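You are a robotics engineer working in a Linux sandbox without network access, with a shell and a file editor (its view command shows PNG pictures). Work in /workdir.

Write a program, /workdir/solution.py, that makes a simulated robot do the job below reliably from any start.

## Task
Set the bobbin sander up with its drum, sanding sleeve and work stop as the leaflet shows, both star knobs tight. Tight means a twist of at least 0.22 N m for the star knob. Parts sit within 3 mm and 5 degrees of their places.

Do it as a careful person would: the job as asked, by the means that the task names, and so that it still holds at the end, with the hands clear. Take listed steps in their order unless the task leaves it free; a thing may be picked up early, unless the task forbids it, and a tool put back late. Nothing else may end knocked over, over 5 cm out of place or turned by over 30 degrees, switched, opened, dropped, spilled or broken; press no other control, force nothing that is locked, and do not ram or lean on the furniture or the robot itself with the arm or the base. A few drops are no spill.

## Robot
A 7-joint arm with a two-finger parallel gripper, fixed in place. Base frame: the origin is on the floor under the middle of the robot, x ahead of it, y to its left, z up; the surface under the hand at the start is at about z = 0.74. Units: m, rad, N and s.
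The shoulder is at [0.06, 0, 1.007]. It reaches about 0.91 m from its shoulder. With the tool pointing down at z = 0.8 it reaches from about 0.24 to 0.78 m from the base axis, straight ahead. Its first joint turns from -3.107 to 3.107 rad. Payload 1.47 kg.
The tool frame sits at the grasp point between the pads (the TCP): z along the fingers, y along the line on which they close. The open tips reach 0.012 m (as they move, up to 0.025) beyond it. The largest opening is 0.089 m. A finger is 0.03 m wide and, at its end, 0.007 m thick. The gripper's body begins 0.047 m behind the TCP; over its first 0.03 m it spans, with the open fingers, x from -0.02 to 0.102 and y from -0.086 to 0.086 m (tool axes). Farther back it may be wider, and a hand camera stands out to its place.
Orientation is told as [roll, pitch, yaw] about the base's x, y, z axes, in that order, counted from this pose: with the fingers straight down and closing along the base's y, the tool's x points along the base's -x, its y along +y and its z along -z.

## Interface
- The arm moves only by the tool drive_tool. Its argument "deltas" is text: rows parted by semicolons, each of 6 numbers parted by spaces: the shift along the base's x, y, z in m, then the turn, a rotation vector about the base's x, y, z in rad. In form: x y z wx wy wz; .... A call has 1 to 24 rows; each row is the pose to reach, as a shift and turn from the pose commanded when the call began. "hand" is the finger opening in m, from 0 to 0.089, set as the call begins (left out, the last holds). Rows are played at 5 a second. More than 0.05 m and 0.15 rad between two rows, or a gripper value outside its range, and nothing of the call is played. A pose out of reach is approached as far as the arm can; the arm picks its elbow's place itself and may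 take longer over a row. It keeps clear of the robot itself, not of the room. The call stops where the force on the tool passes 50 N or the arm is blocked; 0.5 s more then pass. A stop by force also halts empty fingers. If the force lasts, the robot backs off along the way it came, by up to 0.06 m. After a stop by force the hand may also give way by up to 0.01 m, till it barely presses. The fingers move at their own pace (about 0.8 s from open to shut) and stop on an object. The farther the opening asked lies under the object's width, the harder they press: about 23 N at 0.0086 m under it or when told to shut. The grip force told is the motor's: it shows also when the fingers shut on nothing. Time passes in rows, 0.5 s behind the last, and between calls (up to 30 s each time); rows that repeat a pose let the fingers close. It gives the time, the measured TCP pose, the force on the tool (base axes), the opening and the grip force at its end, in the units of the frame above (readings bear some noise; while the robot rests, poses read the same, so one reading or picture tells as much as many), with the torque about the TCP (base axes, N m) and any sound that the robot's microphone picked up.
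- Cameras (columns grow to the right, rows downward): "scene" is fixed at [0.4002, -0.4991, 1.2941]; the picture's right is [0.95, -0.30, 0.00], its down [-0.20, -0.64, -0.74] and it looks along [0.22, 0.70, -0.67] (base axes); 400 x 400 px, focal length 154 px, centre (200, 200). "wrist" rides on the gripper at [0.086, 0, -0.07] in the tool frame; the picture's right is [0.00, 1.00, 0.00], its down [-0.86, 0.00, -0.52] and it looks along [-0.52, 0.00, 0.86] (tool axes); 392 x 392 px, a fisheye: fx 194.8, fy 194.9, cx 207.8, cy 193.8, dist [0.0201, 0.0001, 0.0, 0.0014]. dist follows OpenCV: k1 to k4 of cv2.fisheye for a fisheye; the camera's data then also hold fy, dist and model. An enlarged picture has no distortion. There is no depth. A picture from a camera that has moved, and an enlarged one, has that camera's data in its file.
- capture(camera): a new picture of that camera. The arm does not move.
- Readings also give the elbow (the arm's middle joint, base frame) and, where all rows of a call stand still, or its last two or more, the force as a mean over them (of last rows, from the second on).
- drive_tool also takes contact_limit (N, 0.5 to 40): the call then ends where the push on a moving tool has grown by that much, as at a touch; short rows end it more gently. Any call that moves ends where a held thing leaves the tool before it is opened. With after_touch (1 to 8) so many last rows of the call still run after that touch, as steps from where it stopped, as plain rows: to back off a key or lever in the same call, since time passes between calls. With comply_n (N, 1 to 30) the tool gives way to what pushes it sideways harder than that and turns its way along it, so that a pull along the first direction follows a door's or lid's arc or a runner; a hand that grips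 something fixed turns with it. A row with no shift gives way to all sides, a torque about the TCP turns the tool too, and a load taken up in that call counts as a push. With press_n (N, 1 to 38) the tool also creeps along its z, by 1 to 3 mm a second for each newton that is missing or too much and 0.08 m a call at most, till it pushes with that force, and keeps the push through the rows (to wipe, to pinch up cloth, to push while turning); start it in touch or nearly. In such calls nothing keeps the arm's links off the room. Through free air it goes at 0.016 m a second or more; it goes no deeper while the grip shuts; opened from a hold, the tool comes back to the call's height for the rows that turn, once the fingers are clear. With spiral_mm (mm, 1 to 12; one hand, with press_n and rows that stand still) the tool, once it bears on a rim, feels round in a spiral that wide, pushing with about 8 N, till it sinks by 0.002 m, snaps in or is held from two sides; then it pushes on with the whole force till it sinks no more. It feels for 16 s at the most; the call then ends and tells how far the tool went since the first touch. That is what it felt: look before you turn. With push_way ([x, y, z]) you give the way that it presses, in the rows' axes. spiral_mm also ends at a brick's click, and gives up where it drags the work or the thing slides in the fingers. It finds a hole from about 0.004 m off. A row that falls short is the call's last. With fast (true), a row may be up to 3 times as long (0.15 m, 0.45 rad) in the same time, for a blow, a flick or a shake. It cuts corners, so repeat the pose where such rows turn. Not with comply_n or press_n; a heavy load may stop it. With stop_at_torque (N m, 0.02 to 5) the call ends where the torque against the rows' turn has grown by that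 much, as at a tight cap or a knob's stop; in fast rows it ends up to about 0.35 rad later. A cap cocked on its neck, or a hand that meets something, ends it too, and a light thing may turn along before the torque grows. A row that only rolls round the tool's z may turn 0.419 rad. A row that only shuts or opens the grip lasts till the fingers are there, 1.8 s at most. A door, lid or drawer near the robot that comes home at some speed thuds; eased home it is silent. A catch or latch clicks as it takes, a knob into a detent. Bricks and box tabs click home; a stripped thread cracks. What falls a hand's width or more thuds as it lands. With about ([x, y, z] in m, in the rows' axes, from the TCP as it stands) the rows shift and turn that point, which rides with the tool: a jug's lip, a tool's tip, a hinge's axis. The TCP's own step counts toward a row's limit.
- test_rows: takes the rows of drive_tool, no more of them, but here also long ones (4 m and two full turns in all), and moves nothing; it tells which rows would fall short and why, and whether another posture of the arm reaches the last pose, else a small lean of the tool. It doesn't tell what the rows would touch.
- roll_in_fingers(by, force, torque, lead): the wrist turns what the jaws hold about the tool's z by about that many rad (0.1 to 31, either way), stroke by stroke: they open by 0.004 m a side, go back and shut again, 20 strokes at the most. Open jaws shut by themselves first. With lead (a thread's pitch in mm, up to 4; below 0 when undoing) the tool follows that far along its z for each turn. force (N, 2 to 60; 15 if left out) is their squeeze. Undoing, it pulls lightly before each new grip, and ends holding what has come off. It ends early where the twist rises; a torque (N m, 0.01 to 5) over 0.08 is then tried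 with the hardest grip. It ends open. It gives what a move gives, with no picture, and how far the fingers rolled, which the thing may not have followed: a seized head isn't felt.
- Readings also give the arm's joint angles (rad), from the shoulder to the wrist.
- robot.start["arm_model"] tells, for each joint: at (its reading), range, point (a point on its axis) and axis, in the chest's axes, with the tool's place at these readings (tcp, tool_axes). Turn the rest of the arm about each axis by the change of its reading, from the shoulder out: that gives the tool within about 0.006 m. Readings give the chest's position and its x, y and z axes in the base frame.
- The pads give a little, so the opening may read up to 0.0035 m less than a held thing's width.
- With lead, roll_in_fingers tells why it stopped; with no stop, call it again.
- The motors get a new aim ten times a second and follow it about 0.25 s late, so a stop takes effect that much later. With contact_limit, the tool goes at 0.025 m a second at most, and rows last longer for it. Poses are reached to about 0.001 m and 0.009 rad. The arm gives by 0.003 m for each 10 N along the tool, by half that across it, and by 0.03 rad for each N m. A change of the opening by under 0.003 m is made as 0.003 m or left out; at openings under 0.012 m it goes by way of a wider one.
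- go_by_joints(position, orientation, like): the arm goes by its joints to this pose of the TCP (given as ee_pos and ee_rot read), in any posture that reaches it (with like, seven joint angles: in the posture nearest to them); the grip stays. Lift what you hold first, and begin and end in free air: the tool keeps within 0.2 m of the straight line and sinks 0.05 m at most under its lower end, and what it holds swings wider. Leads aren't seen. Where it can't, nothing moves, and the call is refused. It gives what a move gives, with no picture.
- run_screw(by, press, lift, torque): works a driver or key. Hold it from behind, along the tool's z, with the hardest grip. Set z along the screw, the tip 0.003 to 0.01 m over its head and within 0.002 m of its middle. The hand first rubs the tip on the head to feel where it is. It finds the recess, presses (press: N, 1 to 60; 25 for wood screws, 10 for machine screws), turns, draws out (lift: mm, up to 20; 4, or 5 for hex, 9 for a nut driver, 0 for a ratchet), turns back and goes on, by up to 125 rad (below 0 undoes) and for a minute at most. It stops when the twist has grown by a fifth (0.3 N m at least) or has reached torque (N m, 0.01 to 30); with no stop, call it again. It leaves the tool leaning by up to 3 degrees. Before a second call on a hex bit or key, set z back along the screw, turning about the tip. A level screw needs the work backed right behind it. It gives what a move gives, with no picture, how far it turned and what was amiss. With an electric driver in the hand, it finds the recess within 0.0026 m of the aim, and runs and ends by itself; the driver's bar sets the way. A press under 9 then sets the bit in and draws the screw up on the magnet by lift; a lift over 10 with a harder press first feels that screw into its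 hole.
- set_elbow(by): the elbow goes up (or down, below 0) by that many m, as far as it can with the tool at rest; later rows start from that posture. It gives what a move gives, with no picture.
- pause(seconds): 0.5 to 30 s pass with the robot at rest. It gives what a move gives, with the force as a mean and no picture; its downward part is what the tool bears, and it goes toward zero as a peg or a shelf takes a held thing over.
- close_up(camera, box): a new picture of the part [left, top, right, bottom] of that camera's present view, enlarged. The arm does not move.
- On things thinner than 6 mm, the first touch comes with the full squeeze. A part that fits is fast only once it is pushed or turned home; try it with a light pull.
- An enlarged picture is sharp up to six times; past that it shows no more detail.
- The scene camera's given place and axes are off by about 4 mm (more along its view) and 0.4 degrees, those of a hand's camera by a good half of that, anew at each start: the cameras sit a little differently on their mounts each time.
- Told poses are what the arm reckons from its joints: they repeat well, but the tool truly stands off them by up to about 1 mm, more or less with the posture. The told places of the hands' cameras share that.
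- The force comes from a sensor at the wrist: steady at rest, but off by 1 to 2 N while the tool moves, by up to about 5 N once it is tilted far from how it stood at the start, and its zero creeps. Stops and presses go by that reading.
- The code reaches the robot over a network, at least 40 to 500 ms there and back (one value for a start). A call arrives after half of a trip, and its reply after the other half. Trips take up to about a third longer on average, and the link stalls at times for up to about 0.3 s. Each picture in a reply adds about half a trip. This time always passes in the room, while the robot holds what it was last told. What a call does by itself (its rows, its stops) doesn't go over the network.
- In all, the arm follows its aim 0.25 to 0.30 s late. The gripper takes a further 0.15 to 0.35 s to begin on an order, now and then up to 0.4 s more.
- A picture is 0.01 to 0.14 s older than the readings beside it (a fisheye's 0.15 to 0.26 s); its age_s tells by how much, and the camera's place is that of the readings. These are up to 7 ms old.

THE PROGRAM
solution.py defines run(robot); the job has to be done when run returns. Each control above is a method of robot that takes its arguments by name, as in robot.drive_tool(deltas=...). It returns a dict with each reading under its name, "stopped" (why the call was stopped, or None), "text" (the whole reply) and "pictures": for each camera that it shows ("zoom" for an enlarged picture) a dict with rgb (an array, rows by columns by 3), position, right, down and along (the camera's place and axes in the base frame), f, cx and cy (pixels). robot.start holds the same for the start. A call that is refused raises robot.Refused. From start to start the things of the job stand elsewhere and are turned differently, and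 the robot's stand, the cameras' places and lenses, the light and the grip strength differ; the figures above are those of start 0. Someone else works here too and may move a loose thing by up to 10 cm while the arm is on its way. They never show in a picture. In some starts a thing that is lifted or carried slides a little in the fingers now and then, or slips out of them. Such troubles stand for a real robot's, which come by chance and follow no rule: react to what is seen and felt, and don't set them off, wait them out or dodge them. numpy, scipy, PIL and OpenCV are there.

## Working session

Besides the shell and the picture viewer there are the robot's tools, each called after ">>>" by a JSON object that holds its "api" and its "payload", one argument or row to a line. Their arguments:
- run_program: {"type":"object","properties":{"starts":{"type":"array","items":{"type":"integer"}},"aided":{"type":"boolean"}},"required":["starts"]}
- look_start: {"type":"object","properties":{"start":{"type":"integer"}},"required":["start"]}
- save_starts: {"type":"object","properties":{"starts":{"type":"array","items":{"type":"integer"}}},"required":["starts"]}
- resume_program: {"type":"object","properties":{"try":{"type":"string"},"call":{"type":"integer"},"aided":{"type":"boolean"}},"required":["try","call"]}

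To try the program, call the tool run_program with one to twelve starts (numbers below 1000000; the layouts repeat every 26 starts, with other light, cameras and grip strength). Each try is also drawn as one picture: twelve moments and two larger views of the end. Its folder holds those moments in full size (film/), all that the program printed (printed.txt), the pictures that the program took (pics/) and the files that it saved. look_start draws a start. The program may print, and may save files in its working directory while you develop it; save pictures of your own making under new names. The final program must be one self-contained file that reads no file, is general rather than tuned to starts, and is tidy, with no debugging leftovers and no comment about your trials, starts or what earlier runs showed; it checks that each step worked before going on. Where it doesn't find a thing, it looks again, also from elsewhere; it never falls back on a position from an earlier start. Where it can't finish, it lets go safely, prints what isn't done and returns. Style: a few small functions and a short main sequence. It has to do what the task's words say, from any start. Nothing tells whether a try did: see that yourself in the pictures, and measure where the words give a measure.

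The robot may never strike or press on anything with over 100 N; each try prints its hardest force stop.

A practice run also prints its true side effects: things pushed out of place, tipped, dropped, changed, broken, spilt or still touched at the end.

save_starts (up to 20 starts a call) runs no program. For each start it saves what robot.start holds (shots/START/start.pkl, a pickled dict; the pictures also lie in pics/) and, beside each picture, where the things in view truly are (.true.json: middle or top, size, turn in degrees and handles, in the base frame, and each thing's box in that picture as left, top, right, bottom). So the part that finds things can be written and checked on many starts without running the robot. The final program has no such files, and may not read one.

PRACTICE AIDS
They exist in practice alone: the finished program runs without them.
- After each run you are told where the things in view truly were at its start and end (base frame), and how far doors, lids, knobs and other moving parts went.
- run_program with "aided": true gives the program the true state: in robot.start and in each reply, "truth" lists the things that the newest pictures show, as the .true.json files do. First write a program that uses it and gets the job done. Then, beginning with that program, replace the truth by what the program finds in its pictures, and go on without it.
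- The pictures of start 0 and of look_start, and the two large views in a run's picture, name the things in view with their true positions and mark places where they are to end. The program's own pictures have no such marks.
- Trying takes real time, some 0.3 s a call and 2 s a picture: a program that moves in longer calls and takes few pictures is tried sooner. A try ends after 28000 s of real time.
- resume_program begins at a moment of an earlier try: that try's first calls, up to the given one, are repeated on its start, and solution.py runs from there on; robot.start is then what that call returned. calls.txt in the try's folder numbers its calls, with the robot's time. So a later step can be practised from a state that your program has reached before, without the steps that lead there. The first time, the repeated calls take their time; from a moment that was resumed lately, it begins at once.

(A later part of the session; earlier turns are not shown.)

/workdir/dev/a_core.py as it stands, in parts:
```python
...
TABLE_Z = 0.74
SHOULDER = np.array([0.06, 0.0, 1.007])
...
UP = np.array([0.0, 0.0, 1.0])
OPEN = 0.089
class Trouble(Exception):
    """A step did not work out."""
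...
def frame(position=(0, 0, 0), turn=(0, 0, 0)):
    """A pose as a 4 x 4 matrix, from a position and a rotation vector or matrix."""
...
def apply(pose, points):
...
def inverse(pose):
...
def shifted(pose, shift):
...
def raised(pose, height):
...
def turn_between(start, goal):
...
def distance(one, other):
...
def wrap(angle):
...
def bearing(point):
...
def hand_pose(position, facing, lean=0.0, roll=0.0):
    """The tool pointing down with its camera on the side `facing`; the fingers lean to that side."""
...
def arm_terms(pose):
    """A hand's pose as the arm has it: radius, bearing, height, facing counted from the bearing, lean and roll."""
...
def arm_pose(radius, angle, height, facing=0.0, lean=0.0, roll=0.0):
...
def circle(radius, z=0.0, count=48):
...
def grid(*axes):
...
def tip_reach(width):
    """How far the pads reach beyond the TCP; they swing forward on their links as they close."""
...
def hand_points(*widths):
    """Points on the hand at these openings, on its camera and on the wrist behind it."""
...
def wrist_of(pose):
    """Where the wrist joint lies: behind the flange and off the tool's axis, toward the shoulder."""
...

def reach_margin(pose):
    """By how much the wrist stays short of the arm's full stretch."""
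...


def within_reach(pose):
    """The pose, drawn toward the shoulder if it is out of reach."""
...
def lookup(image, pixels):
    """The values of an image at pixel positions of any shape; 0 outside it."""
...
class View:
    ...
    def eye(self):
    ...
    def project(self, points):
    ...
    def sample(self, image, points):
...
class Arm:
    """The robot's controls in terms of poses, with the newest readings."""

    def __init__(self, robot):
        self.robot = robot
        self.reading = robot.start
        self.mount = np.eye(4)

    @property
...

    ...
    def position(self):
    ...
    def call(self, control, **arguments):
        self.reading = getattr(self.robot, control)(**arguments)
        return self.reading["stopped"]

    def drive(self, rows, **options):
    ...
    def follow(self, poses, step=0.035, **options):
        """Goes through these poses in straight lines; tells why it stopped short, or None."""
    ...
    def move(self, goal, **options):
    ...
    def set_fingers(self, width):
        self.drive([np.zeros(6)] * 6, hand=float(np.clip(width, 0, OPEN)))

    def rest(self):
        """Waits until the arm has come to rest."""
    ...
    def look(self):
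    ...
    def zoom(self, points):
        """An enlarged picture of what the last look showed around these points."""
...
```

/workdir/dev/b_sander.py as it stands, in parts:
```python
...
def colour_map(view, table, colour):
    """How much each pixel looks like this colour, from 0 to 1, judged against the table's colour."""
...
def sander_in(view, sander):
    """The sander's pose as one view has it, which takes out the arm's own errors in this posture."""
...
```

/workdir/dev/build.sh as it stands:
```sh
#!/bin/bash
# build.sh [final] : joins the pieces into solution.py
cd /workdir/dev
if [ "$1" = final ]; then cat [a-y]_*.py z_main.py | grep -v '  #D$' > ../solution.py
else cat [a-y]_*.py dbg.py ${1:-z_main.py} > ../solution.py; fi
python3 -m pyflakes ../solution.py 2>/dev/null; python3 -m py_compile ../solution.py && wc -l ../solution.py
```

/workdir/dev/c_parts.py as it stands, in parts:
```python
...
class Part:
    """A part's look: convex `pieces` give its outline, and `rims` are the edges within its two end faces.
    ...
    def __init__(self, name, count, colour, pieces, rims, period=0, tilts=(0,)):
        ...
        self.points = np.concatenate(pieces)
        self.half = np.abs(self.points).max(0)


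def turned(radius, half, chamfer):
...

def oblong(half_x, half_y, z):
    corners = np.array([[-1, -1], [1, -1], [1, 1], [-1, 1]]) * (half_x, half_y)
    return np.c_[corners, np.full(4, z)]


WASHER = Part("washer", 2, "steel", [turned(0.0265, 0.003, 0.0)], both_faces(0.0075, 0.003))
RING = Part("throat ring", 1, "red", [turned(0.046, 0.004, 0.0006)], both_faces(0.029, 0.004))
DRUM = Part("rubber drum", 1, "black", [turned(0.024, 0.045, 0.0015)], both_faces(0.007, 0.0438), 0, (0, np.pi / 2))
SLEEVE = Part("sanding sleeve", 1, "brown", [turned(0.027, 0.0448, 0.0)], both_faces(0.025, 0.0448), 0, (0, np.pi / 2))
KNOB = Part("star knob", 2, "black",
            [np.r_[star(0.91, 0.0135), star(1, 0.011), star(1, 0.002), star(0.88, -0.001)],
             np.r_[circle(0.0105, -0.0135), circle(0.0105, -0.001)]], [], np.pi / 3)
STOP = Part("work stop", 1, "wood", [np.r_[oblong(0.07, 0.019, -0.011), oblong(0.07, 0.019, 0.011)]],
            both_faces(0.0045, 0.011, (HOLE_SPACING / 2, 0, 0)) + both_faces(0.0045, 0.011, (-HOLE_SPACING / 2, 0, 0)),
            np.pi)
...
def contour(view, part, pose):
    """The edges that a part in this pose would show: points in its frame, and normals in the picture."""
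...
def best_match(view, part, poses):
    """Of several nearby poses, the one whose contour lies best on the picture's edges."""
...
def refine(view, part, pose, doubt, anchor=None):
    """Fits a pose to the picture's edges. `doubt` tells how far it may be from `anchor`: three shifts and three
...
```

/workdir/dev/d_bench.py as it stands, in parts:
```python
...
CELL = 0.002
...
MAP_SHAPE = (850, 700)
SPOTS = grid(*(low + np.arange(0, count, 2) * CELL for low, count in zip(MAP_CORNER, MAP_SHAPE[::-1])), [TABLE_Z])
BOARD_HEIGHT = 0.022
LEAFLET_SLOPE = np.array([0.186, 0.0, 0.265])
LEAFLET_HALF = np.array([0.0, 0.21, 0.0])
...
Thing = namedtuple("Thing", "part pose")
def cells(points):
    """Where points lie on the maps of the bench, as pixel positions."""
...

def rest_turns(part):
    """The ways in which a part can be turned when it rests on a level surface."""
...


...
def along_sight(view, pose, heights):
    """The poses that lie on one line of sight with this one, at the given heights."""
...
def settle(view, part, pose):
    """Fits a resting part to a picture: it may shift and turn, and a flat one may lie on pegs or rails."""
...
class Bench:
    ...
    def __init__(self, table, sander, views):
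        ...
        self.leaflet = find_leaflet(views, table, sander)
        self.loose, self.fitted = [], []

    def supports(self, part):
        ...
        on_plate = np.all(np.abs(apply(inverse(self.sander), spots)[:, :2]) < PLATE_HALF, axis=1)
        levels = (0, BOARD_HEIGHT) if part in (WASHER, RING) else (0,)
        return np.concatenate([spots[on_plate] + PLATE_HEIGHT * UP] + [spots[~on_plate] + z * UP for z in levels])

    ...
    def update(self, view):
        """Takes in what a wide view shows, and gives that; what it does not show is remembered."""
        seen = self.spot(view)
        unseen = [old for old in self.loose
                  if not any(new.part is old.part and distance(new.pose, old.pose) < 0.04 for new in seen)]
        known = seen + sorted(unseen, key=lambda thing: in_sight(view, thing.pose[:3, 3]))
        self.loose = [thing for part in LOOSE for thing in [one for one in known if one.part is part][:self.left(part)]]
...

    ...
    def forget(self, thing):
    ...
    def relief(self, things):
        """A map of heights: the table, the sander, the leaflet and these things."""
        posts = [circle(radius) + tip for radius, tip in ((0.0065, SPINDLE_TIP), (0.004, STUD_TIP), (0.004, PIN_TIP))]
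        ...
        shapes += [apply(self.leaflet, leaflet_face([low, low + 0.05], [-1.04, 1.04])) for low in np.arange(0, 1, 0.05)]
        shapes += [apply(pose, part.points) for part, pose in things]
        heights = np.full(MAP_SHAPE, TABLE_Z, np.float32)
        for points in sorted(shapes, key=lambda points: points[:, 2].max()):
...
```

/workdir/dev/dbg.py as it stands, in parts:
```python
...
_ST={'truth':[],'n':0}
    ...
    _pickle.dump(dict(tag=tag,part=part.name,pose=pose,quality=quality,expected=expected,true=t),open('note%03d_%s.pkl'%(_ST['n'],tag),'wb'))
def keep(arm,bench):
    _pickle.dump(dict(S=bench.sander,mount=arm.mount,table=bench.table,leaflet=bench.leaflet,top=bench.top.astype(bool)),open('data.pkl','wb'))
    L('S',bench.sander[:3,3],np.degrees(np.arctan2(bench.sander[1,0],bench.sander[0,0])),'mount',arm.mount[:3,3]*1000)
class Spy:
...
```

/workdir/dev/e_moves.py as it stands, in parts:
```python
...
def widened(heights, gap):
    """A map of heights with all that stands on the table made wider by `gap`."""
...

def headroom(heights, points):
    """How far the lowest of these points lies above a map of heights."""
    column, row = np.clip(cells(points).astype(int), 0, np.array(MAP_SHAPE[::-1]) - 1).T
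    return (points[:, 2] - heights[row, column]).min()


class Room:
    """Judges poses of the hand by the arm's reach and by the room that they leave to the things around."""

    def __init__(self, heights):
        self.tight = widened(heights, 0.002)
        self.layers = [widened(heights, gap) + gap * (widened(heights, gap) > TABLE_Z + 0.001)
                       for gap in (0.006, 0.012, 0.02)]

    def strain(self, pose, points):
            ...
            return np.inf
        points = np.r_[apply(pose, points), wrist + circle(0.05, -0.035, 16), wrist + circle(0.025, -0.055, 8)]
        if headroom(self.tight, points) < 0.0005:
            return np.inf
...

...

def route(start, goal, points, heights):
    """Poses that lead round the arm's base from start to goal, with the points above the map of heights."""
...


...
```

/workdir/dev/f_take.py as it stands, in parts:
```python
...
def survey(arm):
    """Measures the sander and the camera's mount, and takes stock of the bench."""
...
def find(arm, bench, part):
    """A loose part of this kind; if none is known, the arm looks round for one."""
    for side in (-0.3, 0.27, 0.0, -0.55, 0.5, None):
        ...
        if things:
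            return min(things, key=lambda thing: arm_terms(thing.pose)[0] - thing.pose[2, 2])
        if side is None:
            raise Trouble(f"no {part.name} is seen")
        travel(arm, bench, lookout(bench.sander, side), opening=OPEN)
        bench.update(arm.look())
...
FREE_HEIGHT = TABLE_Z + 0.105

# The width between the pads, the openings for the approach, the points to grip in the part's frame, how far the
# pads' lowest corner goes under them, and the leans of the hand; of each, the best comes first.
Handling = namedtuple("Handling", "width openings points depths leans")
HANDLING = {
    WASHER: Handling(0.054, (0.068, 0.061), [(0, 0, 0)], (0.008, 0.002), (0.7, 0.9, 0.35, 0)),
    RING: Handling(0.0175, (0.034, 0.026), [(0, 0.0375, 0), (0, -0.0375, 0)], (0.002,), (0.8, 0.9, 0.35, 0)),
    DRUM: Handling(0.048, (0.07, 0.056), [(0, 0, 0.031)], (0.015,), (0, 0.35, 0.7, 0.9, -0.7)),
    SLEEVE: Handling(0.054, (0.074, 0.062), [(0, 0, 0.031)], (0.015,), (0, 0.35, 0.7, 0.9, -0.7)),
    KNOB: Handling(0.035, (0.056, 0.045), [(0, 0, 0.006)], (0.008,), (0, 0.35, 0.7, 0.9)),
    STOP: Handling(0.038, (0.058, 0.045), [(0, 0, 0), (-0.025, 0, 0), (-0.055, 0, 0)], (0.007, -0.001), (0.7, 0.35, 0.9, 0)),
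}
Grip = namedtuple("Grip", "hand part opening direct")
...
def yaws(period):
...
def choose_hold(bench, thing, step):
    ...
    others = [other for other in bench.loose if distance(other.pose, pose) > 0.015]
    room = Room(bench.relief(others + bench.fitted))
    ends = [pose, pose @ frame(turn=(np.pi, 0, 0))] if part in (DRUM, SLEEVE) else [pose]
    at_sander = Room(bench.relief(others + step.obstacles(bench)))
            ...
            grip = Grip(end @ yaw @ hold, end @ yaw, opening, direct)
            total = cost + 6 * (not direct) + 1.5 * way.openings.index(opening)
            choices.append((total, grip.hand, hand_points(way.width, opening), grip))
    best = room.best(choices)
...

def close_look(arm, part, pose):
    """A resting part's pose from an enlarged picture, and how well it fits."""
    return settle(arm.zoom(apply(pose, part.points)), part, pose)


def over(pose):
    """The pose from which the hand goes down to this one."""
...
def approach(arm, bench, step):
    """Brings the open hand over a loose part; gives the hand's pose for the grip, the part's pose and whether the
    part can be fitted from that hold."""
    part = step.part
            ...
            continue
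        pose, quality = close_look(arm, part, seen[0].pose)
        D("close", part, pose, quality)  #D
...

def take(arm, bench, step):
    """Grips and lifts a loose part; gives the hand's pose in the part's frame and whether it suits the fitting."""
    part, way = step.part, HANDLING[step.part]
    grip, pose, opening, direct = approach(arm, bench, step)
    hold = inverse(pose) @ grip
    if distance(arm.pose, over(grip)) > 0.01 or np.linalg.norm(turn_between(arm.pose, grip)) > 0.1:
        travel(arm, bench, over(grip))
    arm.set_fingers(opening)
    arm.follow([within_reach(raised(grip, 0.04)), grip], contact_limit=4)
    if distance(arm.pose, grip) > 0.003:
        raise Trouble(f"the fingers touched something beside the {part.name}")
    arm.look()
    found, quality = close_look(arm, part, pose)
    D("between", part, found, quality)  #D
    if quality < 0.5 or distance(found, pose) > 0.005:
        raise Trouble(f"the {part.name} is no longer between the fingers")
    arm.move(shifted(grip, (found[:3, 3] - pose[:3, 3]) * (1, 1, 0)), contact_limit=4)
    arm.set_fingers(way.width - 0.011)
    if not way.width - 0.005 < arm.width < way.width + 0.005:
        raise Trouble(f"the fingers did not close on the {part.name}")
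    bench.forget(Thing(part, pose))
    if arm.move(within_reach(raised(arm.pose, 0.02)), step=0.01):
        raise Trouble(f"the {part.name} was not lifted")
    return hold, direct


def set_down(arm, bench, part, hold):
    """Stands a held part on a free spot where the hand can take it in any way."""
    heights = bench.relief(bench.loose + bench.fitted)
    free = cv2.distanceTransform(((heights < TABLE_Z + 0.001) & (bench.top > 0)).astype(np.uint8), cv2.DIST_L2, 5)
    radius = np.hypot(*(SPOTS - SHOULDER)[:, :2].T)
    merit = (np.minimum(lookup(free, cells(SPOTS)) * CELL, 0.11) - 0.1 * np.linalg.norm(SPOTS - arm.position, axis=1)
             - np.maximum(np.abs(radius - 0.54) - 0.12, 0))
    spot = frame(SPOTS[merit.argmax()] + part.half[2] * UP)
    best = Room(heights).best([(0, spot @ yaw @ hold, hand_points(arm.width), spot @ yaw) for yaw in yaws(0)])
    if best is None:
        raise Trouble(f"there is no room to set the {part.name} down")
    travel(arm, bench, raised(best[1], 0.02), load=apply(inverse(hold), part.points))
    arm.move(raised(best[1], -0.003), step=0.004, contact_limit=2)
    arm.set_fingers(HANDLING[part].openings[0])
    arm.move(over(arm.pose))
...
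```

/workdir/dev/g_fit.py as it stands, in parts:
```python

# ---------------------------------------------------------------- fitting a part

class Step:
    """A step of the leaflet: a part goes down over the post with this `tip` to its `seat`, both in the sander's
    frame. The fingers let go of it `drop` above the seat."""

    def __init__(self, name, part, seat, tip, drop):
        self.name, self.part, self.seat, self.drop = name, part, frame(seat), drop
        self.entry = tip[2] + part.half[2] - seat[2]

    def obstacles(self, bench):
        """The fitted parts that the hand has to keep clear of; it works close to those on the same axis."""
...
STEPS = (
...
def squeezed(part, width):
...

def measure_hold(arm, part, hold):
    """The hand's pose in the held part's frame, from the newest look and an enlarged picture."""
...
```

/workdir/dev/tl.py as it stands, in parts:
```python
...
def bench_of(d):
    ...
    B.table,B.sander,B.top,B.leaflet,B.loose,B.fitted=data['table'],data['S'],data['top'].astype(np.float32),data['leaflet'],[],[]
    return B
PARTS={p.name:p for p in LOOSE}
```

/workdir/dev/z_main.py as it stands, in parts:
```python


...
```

```bash
cd /workdir && cat > /tmp/b.py <<'EOF'
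exec(open('/workdir/dev/tl.py').read())
ims=[]
ns=sorted(int(os.path.basename(f)[3:6]) for f in glob.glob('/workdir/runs/009_start0/pic*.pkl'))
B=frame((0.537,0.373,0.74),np.radians(-76)*UP)
for n,z in ((399,0.012),(399,0.022),(330,0.012),(330,0.022),(192,0.012),(192,0.022)):
    v=load('009_start0',n)
    s=np.arange(-0.11,0.11,0.0005)
    P=grid(s,s,[z])
    im=Image.fromarray(v.sample(v.rgb,apply(B,P)).reshape(len(s),len(s),3).astype(np.uint8).transpose(1,0,2))
    D=ImageDraw.Draw(im)
    for k in range(-100,101,20):
        u=(k+110)*2; D.line([u,0,u,6],fill=(255,0,0)); D.line([0,u,6,u],fill=(255,0,0)); D.text((u-8,8),str(k),fill=(0,0,255)); D.text((8,u-5),str(k),fill=(0,0,255))
    D.rectangle([(110-78)*2,(110-87.5)*2,(110+78)*2,(110+87.5)*2],outline=(0,255,0))
    for x in(-44,44): D.ellipse([(110+x-12)*2,(110-54-12)*2,(110+x+12)*2,(110-54+12)*2],outline=(0,255,0))
    D.text((200,420),f'{n} z={z} eye={np.round(apply(inverse(B),v.eye),2)}',fill=(255,0,0))
    ims.append(im)
sheet(ims,3)
EOF
python3 /tmp/b.py
```

```text
(no output)
```

View /tmp/a.png

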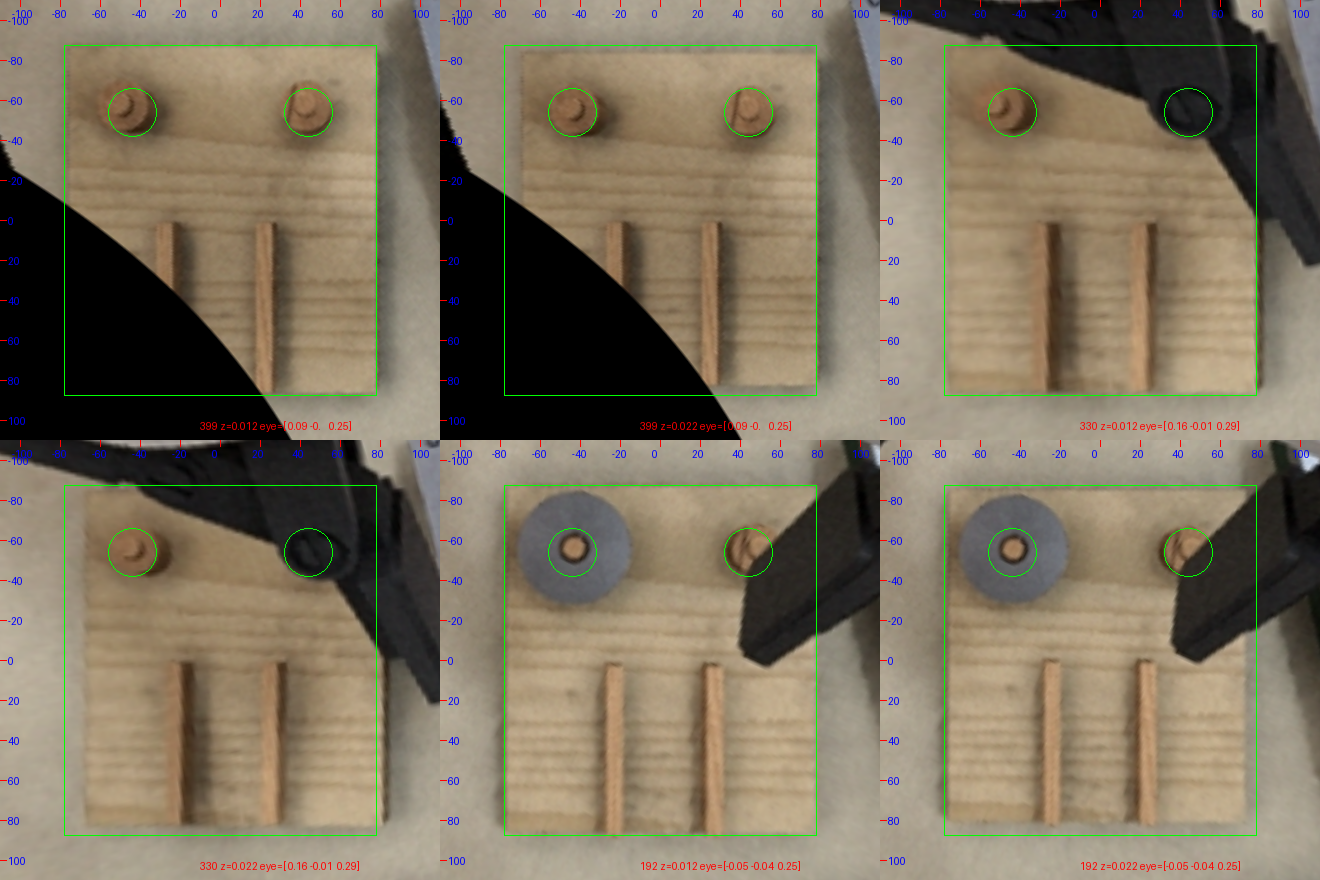

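```bash
cd /workdir && cat > dev/ex5.py <<'EOF'
def run(robot):
    robot = Spy(robot); arm = Arm(robot)
    def yaw():
        t=[t for t in robot.capture(camera='wrist')['truth'] if t['name']=='star knob' and t['centre'][2]>0.8]
        return t[0]['yaw'],t[0]['centre'][2]
    print(yaw(),arm.reading['ft_torque'])
    arm.set_fingers(0.0)
    print(yaw(),arm.width,arm.reading['ft_torque'],arm.reading['ee_rot'])
    for k in range(16):
        arm.drive([[0,0,0,0,0,-0.02]]*4); 
        print(k,yaw(),arm.width,arm.reading['ft_torque'][2],arm.reading['ee_rot'][2],arm.reading['grip_force'],[l for l in arm.reading['text'].split('\n') if 'sound' in l or 'heard' in l])
        if abs(arm.reading['ft_torque'][2])>0.7: break
    arm.set_fingers(0.06)
EOF
dev/build.sh ex5.py
```

```text
1211 ../solution.py
```

>>> {"api": "resume_program", "payload": {
  "try": "009_start0",
  "call": 293,
  "aided": true
}}

```text
start 0: the program ran to its end; ended at 549 s after 34 calls; force stops 0; side effects: none; picture: runs/012_start0/film.png
truly, at the start (base frame, m): drum washer middle [0.473, 0.403, 0.765], turned -76.0 degrees; throat ring middle [0.578, 0.384, 0.766], turned -76.0 degrees; rubber drum middle [0.727, -0.179, 0.785], turned 9.0 degrees; sanding sleeve middle [0.584, -0.315, 0.785], turned -165.0 degrees; drum washer middle [0.495, 0.317, 0.765], turned -76.0 degrees; work stop middle [0.4, -0.166, 0.751], turned -55.0 degrees; star knob middle [0.384, -0.321, 0.753], turned -101.0 degrees; star knob middle [0.514, -0.067, 0.753], turned 74.0 degrees
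truly, at the end (base frame, m): drum washer middle [0.555, 0.11, 0.849], turned -95.0 degrees; throat ring middle [0.555, 0.111, 0.762], turned -98.0 degrees; sanding sleeve middle [0.555, 0.111, 0.801], turned -105.0 degrees; work stop middle [0.4, -0.166, 0.751], turned -55.0 degrees; star knob middle [0.555, 0.11, 0.865], turned -71.0 degrees; star knob middle [0.514, -0.067, 0.753], turned 74.0 degrees; leaflet middle [0.781, 0.144, 0.873], turned -94.0 degrees; parts board middle [0.537, 0.373, 0.753], turned -76.0 degrees
(-57.0, 0.865) [0.01, -0.05, 0.0]
(-57.0, 0.865) 0.0353 [0.0, -0.32, -0.11] [0.0, 0.002, -2.026]
0 (-57.0, 0.865) 0.0353 0.2 -2.039 23.2 []
1 (-58.0, 0.865) 0.0353 0.37 -2.058 22.8 []
2 (-59.0, 0.865) 0.0353 0.15 -2.079 23.0 []
3 (-60.0, 0.865) 0.0353 0.33 -2.097 23.0 []
4 (-61.0, 0.865) 0.0353 0.47 -2.117 23.0 []
5 (-62.0, 0.865) 0.0353 0.34 -2.135 22.8 []
6 (-63.0, 0.865) 0.0353 0.55 -2.155 23.0 []
7 (-64.0, 0.865) 0.0353 0.52 -2.173 23.7 []
8 (-65.0, 0.865) 0.0353 0.41 -2.194 22.8 []
9 (-66.0, 0.865) 0.0357 0.27 -2.211 23.3 []
10 (-67.0, 0.865) 0.0357 0.62 -2.23 22.8 []
11 (-68.0, 0.865) 0.0357 0.62 -2.252 22.5 []
12 (-69.0, 0.865) 0.0357 0.67 -2.27 23.1 []
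13 (-70.0, 0.865) 0.0357 0.54 -2.29 22.7 []
14 (-71.0, 0.865) 0.0357 0.74 -2.307 22.6 []
```

```bash
cd /workdir && cat > dev/ex5.py <<'EOF'
def run(robot):
    robot = Spy(robot); arm = Arm(robot)
    def yaw():
        t=[t for t in robot.capture(camera='wrist')['truth'] if t['name']=='star knob' and t['centre'][2]>0.8]
        return t[0]['yaw'],t[0]['centre'][2]
    print(yaw())
    for tq in (0.33,0.4,0.5,0.5,0.6,0.8,1.0,1.5):
        s=arm.call('roll_in_fingers',by=np.pi,torque=tq,lead=1.25)
        print(tq,yaw(),arm.reading['ee_rot'][2],s,[l for l in arm.reading['text'].split('\n') if l.startswith(('sound','heard','fingers','strokes'))])
        if not s: break
EOF
dev/build.sh ex5.py
```

```text
1208 ../solution.py
```

>>> {"api": "resume_program", "payload": {
  "try": "009_start0",
  "call": 293,
  "aided": true
}}

```text
start 0: the program ran to its end; ended at 593 s after 13 calls; force stops 0; side effects: none; picture: runs/013_start0/film.png
truly, at the start (base frame, m): drum washer middle [0.473, 0.403, 0.765], turned -76.0 degrees; throat ring middle [0.578, 0.384, 0.766], turned -76.0 degrees; rubber drum middle [0.727, -0.179, 0.785], turned 9.0 degrees; sanding sleeve middle [0.584, -0.315, 0.785], turned -165.0 degrees; drum washer middle [0.495, 0.317, 0.765], turned -76.0 degrees; work stop middle [0.4, -0.166, 0.751], turned -55.0 degrees; star knob middle [0.384, -0.321, 0.753], turned -101.0 degrees; star knob middle [0.514, -0.067, 0.753], turned 74.0 degrees
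truly, at the end (base frame, m): drum washer middle [0.555, 0.11, 0.849], turned -95.0 degrees; throat ring middle [0.555, 0.111, 0.762], turned -98.0 degrees; sanding sleeve middle [0.555, 0.111, 0.801], turned -104.0 degrees; work stop middle [0.4, -0.166, 0.751], turned -55.0 degrees; star knob middle [0.555, 0.11, 0.865], turned -76.0 degrees; star knob middle [0.514, -0.067, 0.753], turned 74.0 degrees; leaflet middle [0.781, 0.144, 0.873], turned -94.0 degrees; parts board middle [0.537, 0.373, 0.753], turned -76.0 degrees
(-57.0, 0.865)
0.33 (-59.0, 0.865) -2.066 the twist at the wrist rose to the torque asked for ['fingers rolled: 0.017', 'strokes: 2']
0.4 (-63.0, 0.865) -2.133 the twist at the wrist rose to the torque asked for ['fingers rolled: 0.017', 'strokes: 2']
0.5 (-68.0, 0.865) -2.208 the twist at the wrist rose to the torque asked for ['fingers rolled: 0.017', 'strokes: 2']
0.5 (-71.0, 0.865) -2.272 the twist at the wrist rose to the torque asked for ['fingers rolled: 0.017', 'strokes: 2']
0.6 (-74.0, 0.865) -2.346 the twist at the wrist rose to the torque asked for ['fingers rolled: 0.017', 'strokes: 2']
0.8 (-76.0, 0.865) 0.796 None ['fingers rolled: 3.142', 'strokes: 2']
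```

```bash
cd /workdir && cp -r dev /tmp/dev_bak1 && python3 - <<'EOF'
import re
def sub(f,a,b,n=1):
    s=open('dev/'+f).read(); assert s.count(a)>=1,(f,a); open('dev/'+f,'w').write(s.replace(a,b) if n==0 else s.replace(a,b,n))

# ---- arm
sub('a_core.py','''    """The robot's controls in terms of poses, with the newest readings."""

    def __init__(self, robot):
        self.robot = robot
        self.reading = robot.start
        self.mount = np.eye(4)
''','''    """The robot's controls in terms of poses, with the newest readings. While it holds a part, `load` is that part
    and `hold` the hand's pose in the part's frame."""

    def __init__(self, robot):
        self.robot = robot
        self.reading = robot.start
        self.mount = np.eye(4)
        self.load = self.hold = self.wide = None
        self.asked = OPEN
''')
sub('a_core.py','''        self.reading = getattr(self.robot, control)(**arguments)
        return self.reading["stopped"]
''','''        """Runs a control; tells why it was stopped, or None."""
        try:
            self.reading = getattr(self.robot, control)(**arguments)
        except self.robot.Refused as refusal:
            raise Trouble(f"the robot refused a call: {refusal}")
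        stopped = self.reading["stopped"]
        if self.load and (self.width < self.asked + 0.0012 or "left the tool" in (stopped or "")):
            part, self.load = self.load, None
            raise Trouble(f"the {part.name} slipped out of the fingers")
        return stopped
''')
sub('a_core.py','''        self.drive([np.zeros(6)] * 6, hand=float(np.clip(width, 0, OPEN)))
''','''        self.load, self.asked = None, width
        self.drive([np.zeros(6)] * 6, hand=width)
''')
sub('a_core.py','''def reach_margin(pose):''','''def arm_points(pose, points):
    """Where these points of the hand lie in the room, along with the underside of the wrist."""
    wrist = wrist_of(pose)
    return np.r_[apply(pose, points), wrist + circle(0.05, -0.035, 16), wrist + circle(0.025, -0.055, 8)]


def reach_margin(pose):''')

# ---- parts
sub('c_parts.py','''        self.half = np.abs(self.points).max(0)
''','''        self.half = np.abs(self.points).max(0)
        self.bulk = np.concatenate([self.points * (share, share, 1) for share in (1, 0.7, 0.35)])
''')
sub('c_parts.py','''def oblong(half_x, half_y, z):
    corners = np.array([[-1, -1], [1, -1], [1, 1], [-1, 1]]) * (half_x, half_y)
    return np.c_[corners, np.full(4, z)]
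''','''def oblong(half_x, half_y, z):
    corners = np.array([[-1, -1], [1, -1], [1, 1], [-1, 1]]) * (half_x, half_y)
    return np.c_[corners, np.full(4, z)]
''')

# ---- bench
sub('d_bench.py','''BOARD_HEIGHT = 0.022
''','''RACK_HEIGHT = 0.022
BOARD = ([oblong(0.078, 0.0875, 0.012)] + [circle(0.012) + (x, -0.0545, RACK_HEIGHT) for x in (-0.044, 0.044)]
         + [oblong(0.004, 0.042, RACK_HEIGHT) + (x, 0.042, 0) for x in (-0.024, 0.024)])
''')
sub('d_bench.py','(0, BOARD_HEIGHT)','(0, RACK_HEIGHT)')
sub('d_bench.py','''def rest_turns(part):''','''def find_board(things):
    """The pose of the parts board, if the ring and the washers are seen at their places on it; else None."""
    rings, washers = ([pose[:2, 3] for part, pose in things if part is kind] for kind in (RING, WASHER))
    if len(rings) + len(washers) < 3:
        return None
    way = rings[0] - np.mean(washers, axis=0)
    if abs(np.hypot(*way) - 0.0975) > 0.008 or abs(np.hypot(*np.subtract(*washers)) - 0.088) > 0.008:
        return None
    return frame((*(rings[0] - 0.44 * way), TABLE_Z), np.arctan2(-way[0], way[1]) * UP)


def rest_turns(part):''')
sub('d_bench.py','''        self.loose, self.fitted = [], []
''','''        self.board = None
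        self.loose, self.fitted, self.failed_grips = [], [], []
''')
sub('d_bench.py','''        seen = self.spot(view)
''','''        seen = self.spot(view)
        board = find_board(seen)
        self.board = self.board if board is None else board
''')
sub('d_bench.py','''"""A map of heights: the table, the sander, the leaflet and these things."""''','''"""A map of heights: the table, the sander, the leaflet, the parts board and these things."""''')
sub('d_bench.py','''        shapes += [apply(pose, part.points) for part, pose in things]
''','''        shapes += [apply(self.board, points) for points in BOARD if self.board is not None]
        shapes += [apply(pose, part.points) for part, pose in things]
''')

# ---- moves
sub('e_moves.py','''def headroom(heights, points):
    """How far the lowest of these points lies above a map of heights."""
    column, row = np.clip(cells(points).astype(int), 0, np.array(MAP_SHAPE[::-1]) - 1).T
    return (points[:, 2] - heights[row, column]).min()
''','''def heights_at(heights, points):
    column, row = np.clip(cells(points).astype(int), 0, np.array(MAP_SHAPE[::-1]) - 1).T
    return heights[row, column]


def headroom(heights, points):
    """How far the lowest of these points lies above a map of heights."""
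    return (points[:, 2] - heights_at(heights, points)).min()
''')
sub('e_moves.py','''    """Judges poses of the hand by the arm's reach and by the room that they leave to the things around."""

    def __init__(self, heights):
        self.tight = widened(heights, 0.002)
        self.layers = [widened(heights, gap) + gap * (widened(heights, gap) > TABLE_Z + 0.001)
''','''    """Judges poses of the hand by the arm's reach and by the room that they leave to what stands above `floor`."""

    def __init__(self, heights, floor=TABLE_Z):
        self.tight = widened(heights, 0.002)
        self.layers = [widened(heights, gap) + gap * (widened(heights, gap) > floor + 0.003)
''')
sub('e_moves.py','''        points = np.r_[apply(pose, points), wrist + circle(0.05, -0.035, 16), wrist + circle(0.025, -0.055, 8)]
''','''        points = arm_points(pose, points)
''')
s=open('dev/e_moves.py').read()
s=s[:s.index('def route(')]+'''def route(start, goal, points, heights, low):
    """Poses that lead round the arm's base from start to goal, with the points above the map of heights.
    A `low` route rises no earlier than it has to."""
    first, last = arm_terms(start), arm_terms(goal)
    count = int(np.linalg.norm((last - first) / (0.018, 0.018 / max(first[0], last[0]), 0.1, 0.1, 0.1, 0.1))) + 2
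    routes = []
    for bow in (0, 0.06, 0.12):
        terms = np.linspace(first, last, count)
        terms[:, 0] -= bow * np.sqrt(np.abs(np.sin(np.linspace(0, np.pi, count))))
        if low:
            terms[1:-1, 2] = min(first[2], last[2])
        needed = np.array([term[2] - min(0, headroom(heights, arm_points(arm_pose(*term), points))) for term in terms])
        needed = np.max([needed, np.r_[needed[0], needed[:-1]], np.r_[needed[1:], needed[-1]]], axis=0)
        terms[:, 2] = np.minimum(np.maximum.accumulate(needed), np.maximum.accumulate(needed[::-1])[::-1])
        cost = terms[:, 2].max() + terms[:, 2].mean() + bow
        routes.append((cost, [within_reach(arm_pose(*term)) for term in terms]))
    return min(routes, key=lambda choice: choice[0])[1]


def travel(arm, bench, goal):
    """Takes the hand to a pose in free air. A held part is carried slowly and low, so that it can't fall far; an
    empty hand opens and stays above the height of all loose parts, since they may have been moved."""
    heights = widened(bench.relief(bench.loose + bench.fitted), 0.016) + 0.012
    if arm.load:
        points = np.r_[hand_points(arm.width), apply(inverse(arm.hold), arm.load.bulk)]
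        stopped = arm.follow(route(arm.pose, goal, points, heights, True) + [goal], step=0.02)
    else:
        poses = route(arm.pose, goal, hand_points(arm.width, OPEN), np.maximum(heights, FREE_HEIGHT), False)
        stopped = arm.width < OPEN - 0.003 and arm.move(poses[0])
        stopped = stopped or arm.follow(poses + [goal], hand=OPEN)
    if stopped or distance(arm.pose, goal) > 0.01:
        raise Trouble(f"the arm stopped on its way: {stopped}")
'''
open('dev/e_moves.py','w').write(s)
EOF
python3 - <<'EOF'
s=open('/workdir/dev/f_take.py').read()
def sub(a,b):
    global s
    assert a in s,a
    s=s.replace(a,b)
sub('''    """A loose part of this kind; if none is known, the arm looks round for one."""''','''    """The nearest loose part of this kind; if none is known, the arm looks round for one."""''')
sub("key=lambda thing: arm_terms(thing.pose)[0] - thing.pose[2, 2])","key=lambda thing: distance(thing.pose, arm.pose))")
sub(", opening=OPEN)",")")
sub('''# The width between the pads, the openings for the approach, the points to grip in the part's frame, how far the
# pads' lowest corner goes under them, and the leans of the hand; of each, the best comes first.
Handling = namedtuple("Handling", "width openings points depths leans")
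HANDLING = {
    WASHER: Handling(0.054, (0.068, 0.061), [(0, 0, 0)], (0.008, 0.002), (0.7, 0.9, 0.35, 0)),
    RING: Handling(0.0175, (0.034, 0.026), [(0, 0.0375, 0), (0, -0.0375, 0)], (0.002,), (0.8, 0.9, 0.35, 0)),
    DRUM: Handling(0.048, (0.07, 0.056), [(0, 0, 0.031)], (0.015,), (0, 0.35, 0.7, 0.9, -0.7)),
    SLEEVE: Handling(0.054, (0.074, 0.062), [(0, 0, 0.031)], (0.015,), (0, 0.35, 0.7, 0.9, -0.7)),
    KNOB: Handling(0.035, (0.056, 0.045), [(0, 0, 0.006)], (0.008,), (0, 0.35, 0.7, 0.9)),
    STOP: Handling(0.038, (0.058, 0.045), [(0, 0, 0), (-0.025, 0, 0), (-0.055, 0, 0)], (0.007, -0.001), (0.7, 0.35, 0.9, 0)),
}''','''# The width between the pads and the opening asked for the grip (the sleeve has to stay round); then, the best first:
# the openings for the approach, the points to grip in the part's frame, how far the pads' lowest corner goes under
# them, and the leans of the hand.
Handling = namedtuple("Handling", "width shut openings points depths leans")
HANDLING = {
    WASHER: Handling(0.054, 0.043, (0.068, 0.061), [(0, 0, 0)], (0.008, 0.002), (0.7, 0.9, 0.35, 0)),
    RING: Handling(0.0175, 0.0065, (0.034, 0.026), [(0, 0.0375, 0), (0, -0.0375, 0)], (0.002,), (0.8, 0.9, 0.35, 0)),
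    DRUM: Handling(0.048, 0.039, (0.07, 0.056), [(0, 0, 0.031)], (0.015,), (0, 0.35, 0.7, 0.9, -0.7)),
    SLEEVE: Handling(0.054, 0.05, (0.074, 0.062), [(0, 0, 0.031)], (0.015,), (0, 0.35, 0.7, 0.9, -0.7)),
    KNOB: Handling(0.035, 0.024, (0.056, 0.045), [(0, 0, 0.006)], (0.008,), (0, 0.35, 0.7, 0.9)),
    STOP: Handling(0.038, 0.027, (0.058, 0.045), [(0, 0, 0), (-0.025, 0, 0), (-0.055, 0, 0)], (0.007, -0.001),
                   (0.7, 0.35, 0.9, 0)),
}''')
sub('''    room = Room(bench.relief(others + bench.fitted))
''','''    room = Room(bench.relief(others + bench.fitted), apply(pose, part.points)[:, 2].min())
''')
sub('''            total = cost + 6 * (not direct) + 1.5 * way.openings.index(opening)
''','''            tried = sum(np.abs(grip.hand - hand).max() < 0.25 and distance(grip.hand, hand) < 0.01
                        for hand in bench.failed_grips)
            total = cost + 6 * (not direct) + 1.5 * way.openings.index(opening) + 3 * tried
''')
sub('''def close_look(arm, part, pose):
    """A resting part's pose from an enlarged picture, and how well it fits."""
    return settle(arm.zoom(apply(pose, part.points)), part, pose)
''','''def close_look(arm, bench, part, pose):
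    """A resting part's pose from an enlarged picture, and how well it fits; a level part is put on the surface that
    bears it."""
    view = arm.zoom(apply(pose, part.points))
    pose, quality = settle(view, part, pose)
    gaps = pose[2, 3] - part.half[2] - heights_at(bench.relief([]), apply(pose, part.bulk))
    gap = min(gaps, key=abs)
    if pose[2, 2] > 0.997 and abs(gap) < 0.0045:
        pose = along_sight(view, pose, [pose[2, 3] - gap])[0]
    return pose, quality
''')
sub("close_look(arm, part, seen","close_look(arm, bench, part, seen")
sub('''    """Brings the open hand over a loose part; gives the hand's pose for the grip, the part's pose and whether the
    part can be fitted from that hold."""''','''    """Brings the open hand over a loose part, measures the part and gives the grip for it."""''')
s=s[:s.index('def take(')]+'''def take(arm, bench, step):
    """Grips and lifts a loose part; tells whether it can be fitted in that hold."""
    part, way = step.part, HANDLING[step.part]
    grip, pose, opening, direct = approach(arm, bench, step)
    if distance(arm.pose, over(grip)) > 0.01 or np.linalg.norm(turn_between(arm.pose, grip)) > 0.1:
        travel(arm, bench, over(grip))
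    bench.failed_grips.append(grip)
    arm.set_fingers(opening)
    arm.follow([within_reach(raised(grip, 0.04)), grip], contact_limit=4)
    if distance(arm.pose, grip) > 0.003:
        raise Trouble(f"the fingers touched something beside the {part.name}")
    arm.look()
    found, quality = close_look(arm, bench, part, pose)
    D("between", part, found, quality)  #D
    if quality < 0.5 or distance(found, pose) > 0.005:
        raise Trouble(f"the {part.name} is no longer between the fingers")
    arm.move(shifted(grip, (found[:3, 3] - pose[:3, 3]) * (1, 1, 0)), contact_limit=4)
    arm.set_fingers(way.shut)
    if not max(way.shut + 0.0015, way.width - 0.005) < arm.width < way.width + 0.005:
        arm.set_fingers(opening)
        raise Trouble(f"the fingers did not close on the {part.name}")
    bench.failed_grips.clear()
    bench.forget(Thing(part, pose))
    arm.load, arm.hold = part, inverse(pose) @ grip
    if arm.move(within_reach(raised(arm.pose, 0.014)), step=0.007):
        raise Trouble(f"the {part.name} was not lifted")
    return direct


def release(arm):
    """Opens the fingers just enough to let go."""
    arm.set_fingers(min(arm.width + 0.009, OPEN))


def set_down(arm, bench):
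    """Stands the held part on a free spot where the hand can take it in any way."""
    part, heights = arm.load, bench.relief(bench.loose + bench.fitted)
    free = cv2.distanceTransform(((heights < TABLE_Z + 0.001) & (bench.top > 0)).astype(np.uint8), cv2.DIST_L2, 5)
    radius = np.hypot(*(SPOTS - SHOULDER)[:, :2].T)
    merit = (np.minimum(lookup(free, cells(SPOTS)) * CELL, 0.11) - 0.1 * np.linalg.norm(SPOTS - arm.position, axis=1)
             - np.maximum(np.abs(radius - 0.54) - 0.12, 0))
    spot = frame(SPOTS[merit.argmax()] + part.half[2] * UP)
    best = Room(heights).best([(0, raised(spot @ yaw @ arm.hold, 0.004), hand_points(arm.width), spot @ yaw)
                               for yaw in yaws(0)])
    if best is None:
        raise Trouble(f"there is no room to set the {part.name} down")
    travel(arm, bench, raised(best[1], 0.012))
    arm.move(raised(best[1], -0.012), step=0.003, contact_limit=2)
    release(arm)
    bench.loose.append(Thing(part, best[3]))


'''
open('/workdir/dev/f_take.py','w').write(s)

s=open('/workdir/dev/g_fit.py').read()
s=s[:s.index('def measure_hold(')]+'''def measure_hold(arm):
    """Brings the hold up to date from the newest look and an enlarged picture; the part may have slid."""
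    part = squeezed(arm.load, arm.width)
    expected = arm.pose @ inverse(arm.hold)
    doubt = np.array([0.002, 0.002, 0.002, 0.02, 0.02, 0.03 if arm.load.period else 1e-4])
    pads = arm.pose @ frame((0, 0, tip_reach(arm.width) - 0.01))
    slides = grid(np.linspace(-0.012, 0.012, 13), np.linspace(-0.012, 0.012, 13), np.linspace(-0.3, 0.3, 13))
    slid = best_match(arm.wide, part, np.array([pads @ frame((x, 0, z), (0, turn, 0)) @ inverse(pads) @ expected
                                                for x, z, turn in slides]))
    guesses = [refine(arm.wide, part, guess, doubt)[0] for guess in (expected, slid)]
    view = arm.zoom(np.concatenate([apply(guess, part.points) for guess in guesses]))
    (pose, quality), other = (refine(view, part, guess, doubt) for guess in guesses)
    if other[1] > quality + 0.05:
        pose, quality = other
    D("held", arm.load, pose, quality, expected)  #D
    if quality < 0.5:
        raise Trouble(f"the {part.name} is not seen in the fingers")
    arm.hold = inverse(pose) @ arm.pose


def line_up(arm, bench, seat, height):
    """Steers the held part to `height` over its seat; gives the hand's pose with the part seated."""
    for _ in range(4):
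        sander = sander_in(arm.look(), bench.sander)
        measure_hold(arm)
        seated = sander @ seat @ arm.hold
        miss = np.linalg.norm((arm.pose @ inverse(arm.hold) - sander @ seat)[:2, 3])
        turn = np.linalg.norm(turn_between(arm.pose, seated))
        L("    line_up", round(miss * 1000, 2), round(turn, 3), (sander - bench.sander)[:3, 3] * 1000)  #D
        if miss < 0.0007 and turn < 0.02:
            break
        arm.move(raised(seated, height), contact_limit=4)
    return seated


def lower(arm, seated, drop):
    """Lowers the hand by feel to `drop` above its seated pose. Where the part catches on an edge, it tries again a
    little to each side. Tells whether it got down."""
    pattern = np.r_[[(0, 0, 0)], circle(0.001, count=6)[[0, 3, 1, 4, 2, 5]], circle(0.002, count=9)]
    goal, tries = raised(seated, drop), 0
    while tries < len(pattern):
        aim, before = shifted(goal, pattern[tries]), arm.position[2]
        if tries:
            arm.follow([raised(arm.pose, 0.002), raised(aim, before + 0.002 - aim[2, 3])])
        arm.move(aim, step=0.01, contact_limit=4)
        L("    left", round(1000 * (arm.position[2] - goal[2, 3]), 1), "try", tries, arm.force)  #D
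        if arm.position[2] < goal[2, 3] + 0.004:
            return True
        goal, tries = (aim, 0) if arm.position[2] < before - 0.004 else (goal, tries + 1)
    return False


def put_on(arm, bench, step):
    """Carries the held part to the sander, lowers it over its post and lets go."""
    choice = step.release(bench, Room(bench.relief(bench.loose + step.obstacles(bench))), arm.hold)
    if choice is None:
        raise Trouble(f"there is no room for the hand to fit the {step.name}")
    seat, drop = choice[3:]
    hover = step.entry + 0.008
    travel(arm, bench, raised(bench.sander @ seat @ arm.hold, hover))
    for _ in range(2):
        seated = line_up(arm, bench, seat, hover)
        if step.part is RING and lower(arm, seated, 0.018):
            seated = line_up(arm, bench, seat, 0.018)
        if lower(arm, seated, drop - 0.001):
            D("lowered", step.part, arm.pose @ inverse(arm.hold), 0, look=arm)  #D
            return release(arm)
        arm.move(raised(seated, hover), step=0.01)
    raise Trouble(f"the {step.name} does not go on")


def height_over_seat(arm, bench, step):
    """Looks at a step's place from above; gives how far the part is over its seat, or infinity if it isn't there."""
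    part, centre = step.part, apply(bench.sander, step.seat[:3, 3])
    travel(arm, bench, within_reach(hand_pose((*centre[:2], bench.sander[2, 3] + 0.165), bearing(centre))))
    seat = sander_in(arm.look(), bench.sander) @ step.seat
    view = arm.zoom(apply(seat, np.r_[part.points, 1.5 * part.points]))
    if part in (WASHER, RING):
        part = Part(part.name, 1, part.colour, [circle(part.half[0], part.half[2])], part.rims[1:])
    doubt = np.array([0.001, 0.001, 0.003, 0.03, 0.03, 0.1 if part.period else 1e-4])
    guesses = [seat] if part is not KNOB else [raised(seat, z) @ frame(turn=yaw * UP)
                                               for z in (0, step.drop) for yaw in (-0.39, -0.13, 0.13, 0.39)]
    pose, quality = max((refine(view, part, guess, doubt) for guess in guesses), key=lambda fit: fit[1])
    points, normals = contour(view, Part(part.name, 1, part.colour, part.pieces, []), pose)
    colour = lookup(colour_map(view, bench.table, part.colour), view.project(apply(pose, points)) - 8 * normals).mean()
    D("check", step.part, pose, quality, seat); L("    colour", round(colour, 2))  #D
    off = inverse(seat) @ pose
    there = quality > 0.55 and colour > 0.4 and np.hypot(*off[:2, 3]) < 0.004 and off[2, 2] > np.cos(0.06)
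    return off[2, 3] if there else np.inf


def tighten(arm, bench, step, height):
    """Screws a knob down from this height over its seat, in half turns, till the twist has twice risen to TWIST."""
    seat = sander_in(arm.wide, bench.sander) @ step.seat
    angle = bearing(seat[:3, 3])
    first = np.pi / 2
    if step.seat[1, 3]:
        spindle = bench.sander[:2, 3] - seat[:2, 3]
        first = np.clip(wrap(np.arctan2(spindle[1], spindle[0]) - angle) + np.pi + 0.8, first, 2.9)
    travel(arm, bench, hand_pose(seat[:3, 3] + 0.07 * UP, angle + first))
    arm.set_fingers(0.054)
    grip = hand_pose(seat[:3, 3] + (height + 0.023) * UP, angle + first)
    arm.move(grip, step=0.01, contact_limit=4)
    if distance(arm.pose, grip) > 0.004:
        raise Trouble(f"the fingers touched something beside the {step.name}")
    for stroke in range(24):
        stops = 0
        while "torque asked" in (arm.call("roll_in_fingers", by=np.pi, torque=TWIST, lead=THREAD_PITCH) or ""):
            stops += 1
            if stops == 2:
                L("    strokes", stroke)  #D
                return
        height = max(0, height - THREAD_PITCH / 2000)
        arm.follow([hand_pose(seat[:3, 3] + (height + 0.023) * UP, angle + facing)
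                    for facing in np.linspace(arm_terms(arm.pose)[3], first, 4)], hand=0.054)
    raise Trouble(f"the {step.name} does not get tight")


def carry_out(arm, bench, step):
    """One attempt at a step, from wherever the last one has left off; tells whether the step is done."""
    height = height_over_seat(arm, bench, step) if step.begun else np.inf
    if height > 0.012:
        bench.update(arm.wide) if step.begun else None
        while not take(arm, bench, step):
            set_down(arm, bench)
        step.begun = True
        put_on(arm, bench, step)
        height = height_over_seat(arm, bench, step)
    if step.part is KNOB and height < 0.012:
        tighten(arm, bench, step, height)
        height = height_over_seat(arm, bench, step)
    return height < 0.0035


def let_go(arm, bench):
    """Frees the hand after a mishap: a part that it still holds is stood on the table."""
    try:
        if arm.load:
            set_down(arm, bench)
    except Trouble:
        if arm.load:
            arm.load = None
            arm.move(raised(arm.pose, -0.2), step=0.005, contact_limit=3)
            release(arm)


def fit(arm, bench, step):
    """Does a step of the leaflet, with fresh attempts after mishaps."""
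    for _ in range(8):
        L("ATTEMPT")  #D
        try:
            if carry_out(arm, bench, step):
                bench.fitted.append(Thing(step.part, bench.sander @ step.seat))
                return
            raise Trouble(f"the {step.name} is not on its seat")
        except Trouble as trouble:
            print(f"{step.name}: {trouble}")
            L("TROUBLE", trouble); T(arm)  #D
            let_go(arm, bench)
    raise Trouble(f"the {step.name} could not be fitted")


'''
s=s.replace('''        self.entry = tip[2] + part.half[2] - seat[2]
''','''        self.entry = tip[2] + part.half[2] - seat[2]
        self.begun = False
''').replace('''# ---------------------------------------------------------------- fitting a part

''','''# ---------------------------------------------------------------- fitting a part

TWIST = 0.4
THREAD_PITCH = 1.25


''')
open('/workdir/dev/g_fit.py','w').write(s)
open('/workdir/dev/z_main.py','w').write('''def run(robot):
    robot = Spy(robot)  #D
    arm = Arm(robot)
    remaining = list(STEPS)
    try:
        bench = survey(arm)
        keep(arm, bench)  #D
        while remaining:
            L("STEP", remaining[0].name)  #D
            remaining[0].begun = False
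            fit(arm, bench, remaining[0])
            remaining.pop(0)
        print("The sander is set up.")
    except Trouble as trouble:
        print(f"Stopped, as {trouble}. Not done:", ", ".join(step.name for step in remaining))
    arm.move(within_reach(raised(arm.pose, max(0, 1.02 - arm.position[2]))))
''')
s=open('/workdir/dev/dbg.py').read()
s=s.replace("def keep(arm,bench):","""def T(arm):
    load,arm.load=arm.load,None
    arm.rest(); r=arm.robot.capture(camera='scene'); arm.look(); arm.load=load
    for t in (r.get('truth') or [])+(_ST['truth'] or []):
        if t['name'] not in('leaflet','parts board') and (t['tilt']>2 or np.linalg.norm(t['centre'][:2]-arm.position[:2])<0.1): L('    NOTE',t['name'],t['centre'],'tilt',t['tilt'])
def keep(arm,bench):""").replace("top=bench.top.astype(bool))","top=bench.top.astype(bool),board=bench.board)").replace("'mount',arm.mount[:3,3]*1000)","'mount',arm.mount[:3,3]*1000,'board',None if bench.board is None else bench.board[:2,3])")
open('/workdir/dev/dbg.py','w').write(s)
s=open('/workdir/dev/tl.py').read()
s=s.replace("    return B\n","    B.board,B.failed_grips=data.get('board'),[]\n    return B\n")
open('/workdir/dev/tl.py','w').write(s)
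EOF
cd /workdir && dev/build.sh && python3 /tmp/off.py
```

```text
1360 ../solution.py
0Traceback (most recent call last):
  File "/tmp/off.py", line 8, in <module>
    t0=time.time(); th=find(None,B,st.part); g,p,o,direct=choose_hold(B,th,st); B.forget(th)
                       ~~~~^^^^^^^^^^^^^^^^
  File "src", line 916, in find
  File "src", line 916, in <lambda>
AttributeError: 'NoneType' object has no attribute 'pose'
```

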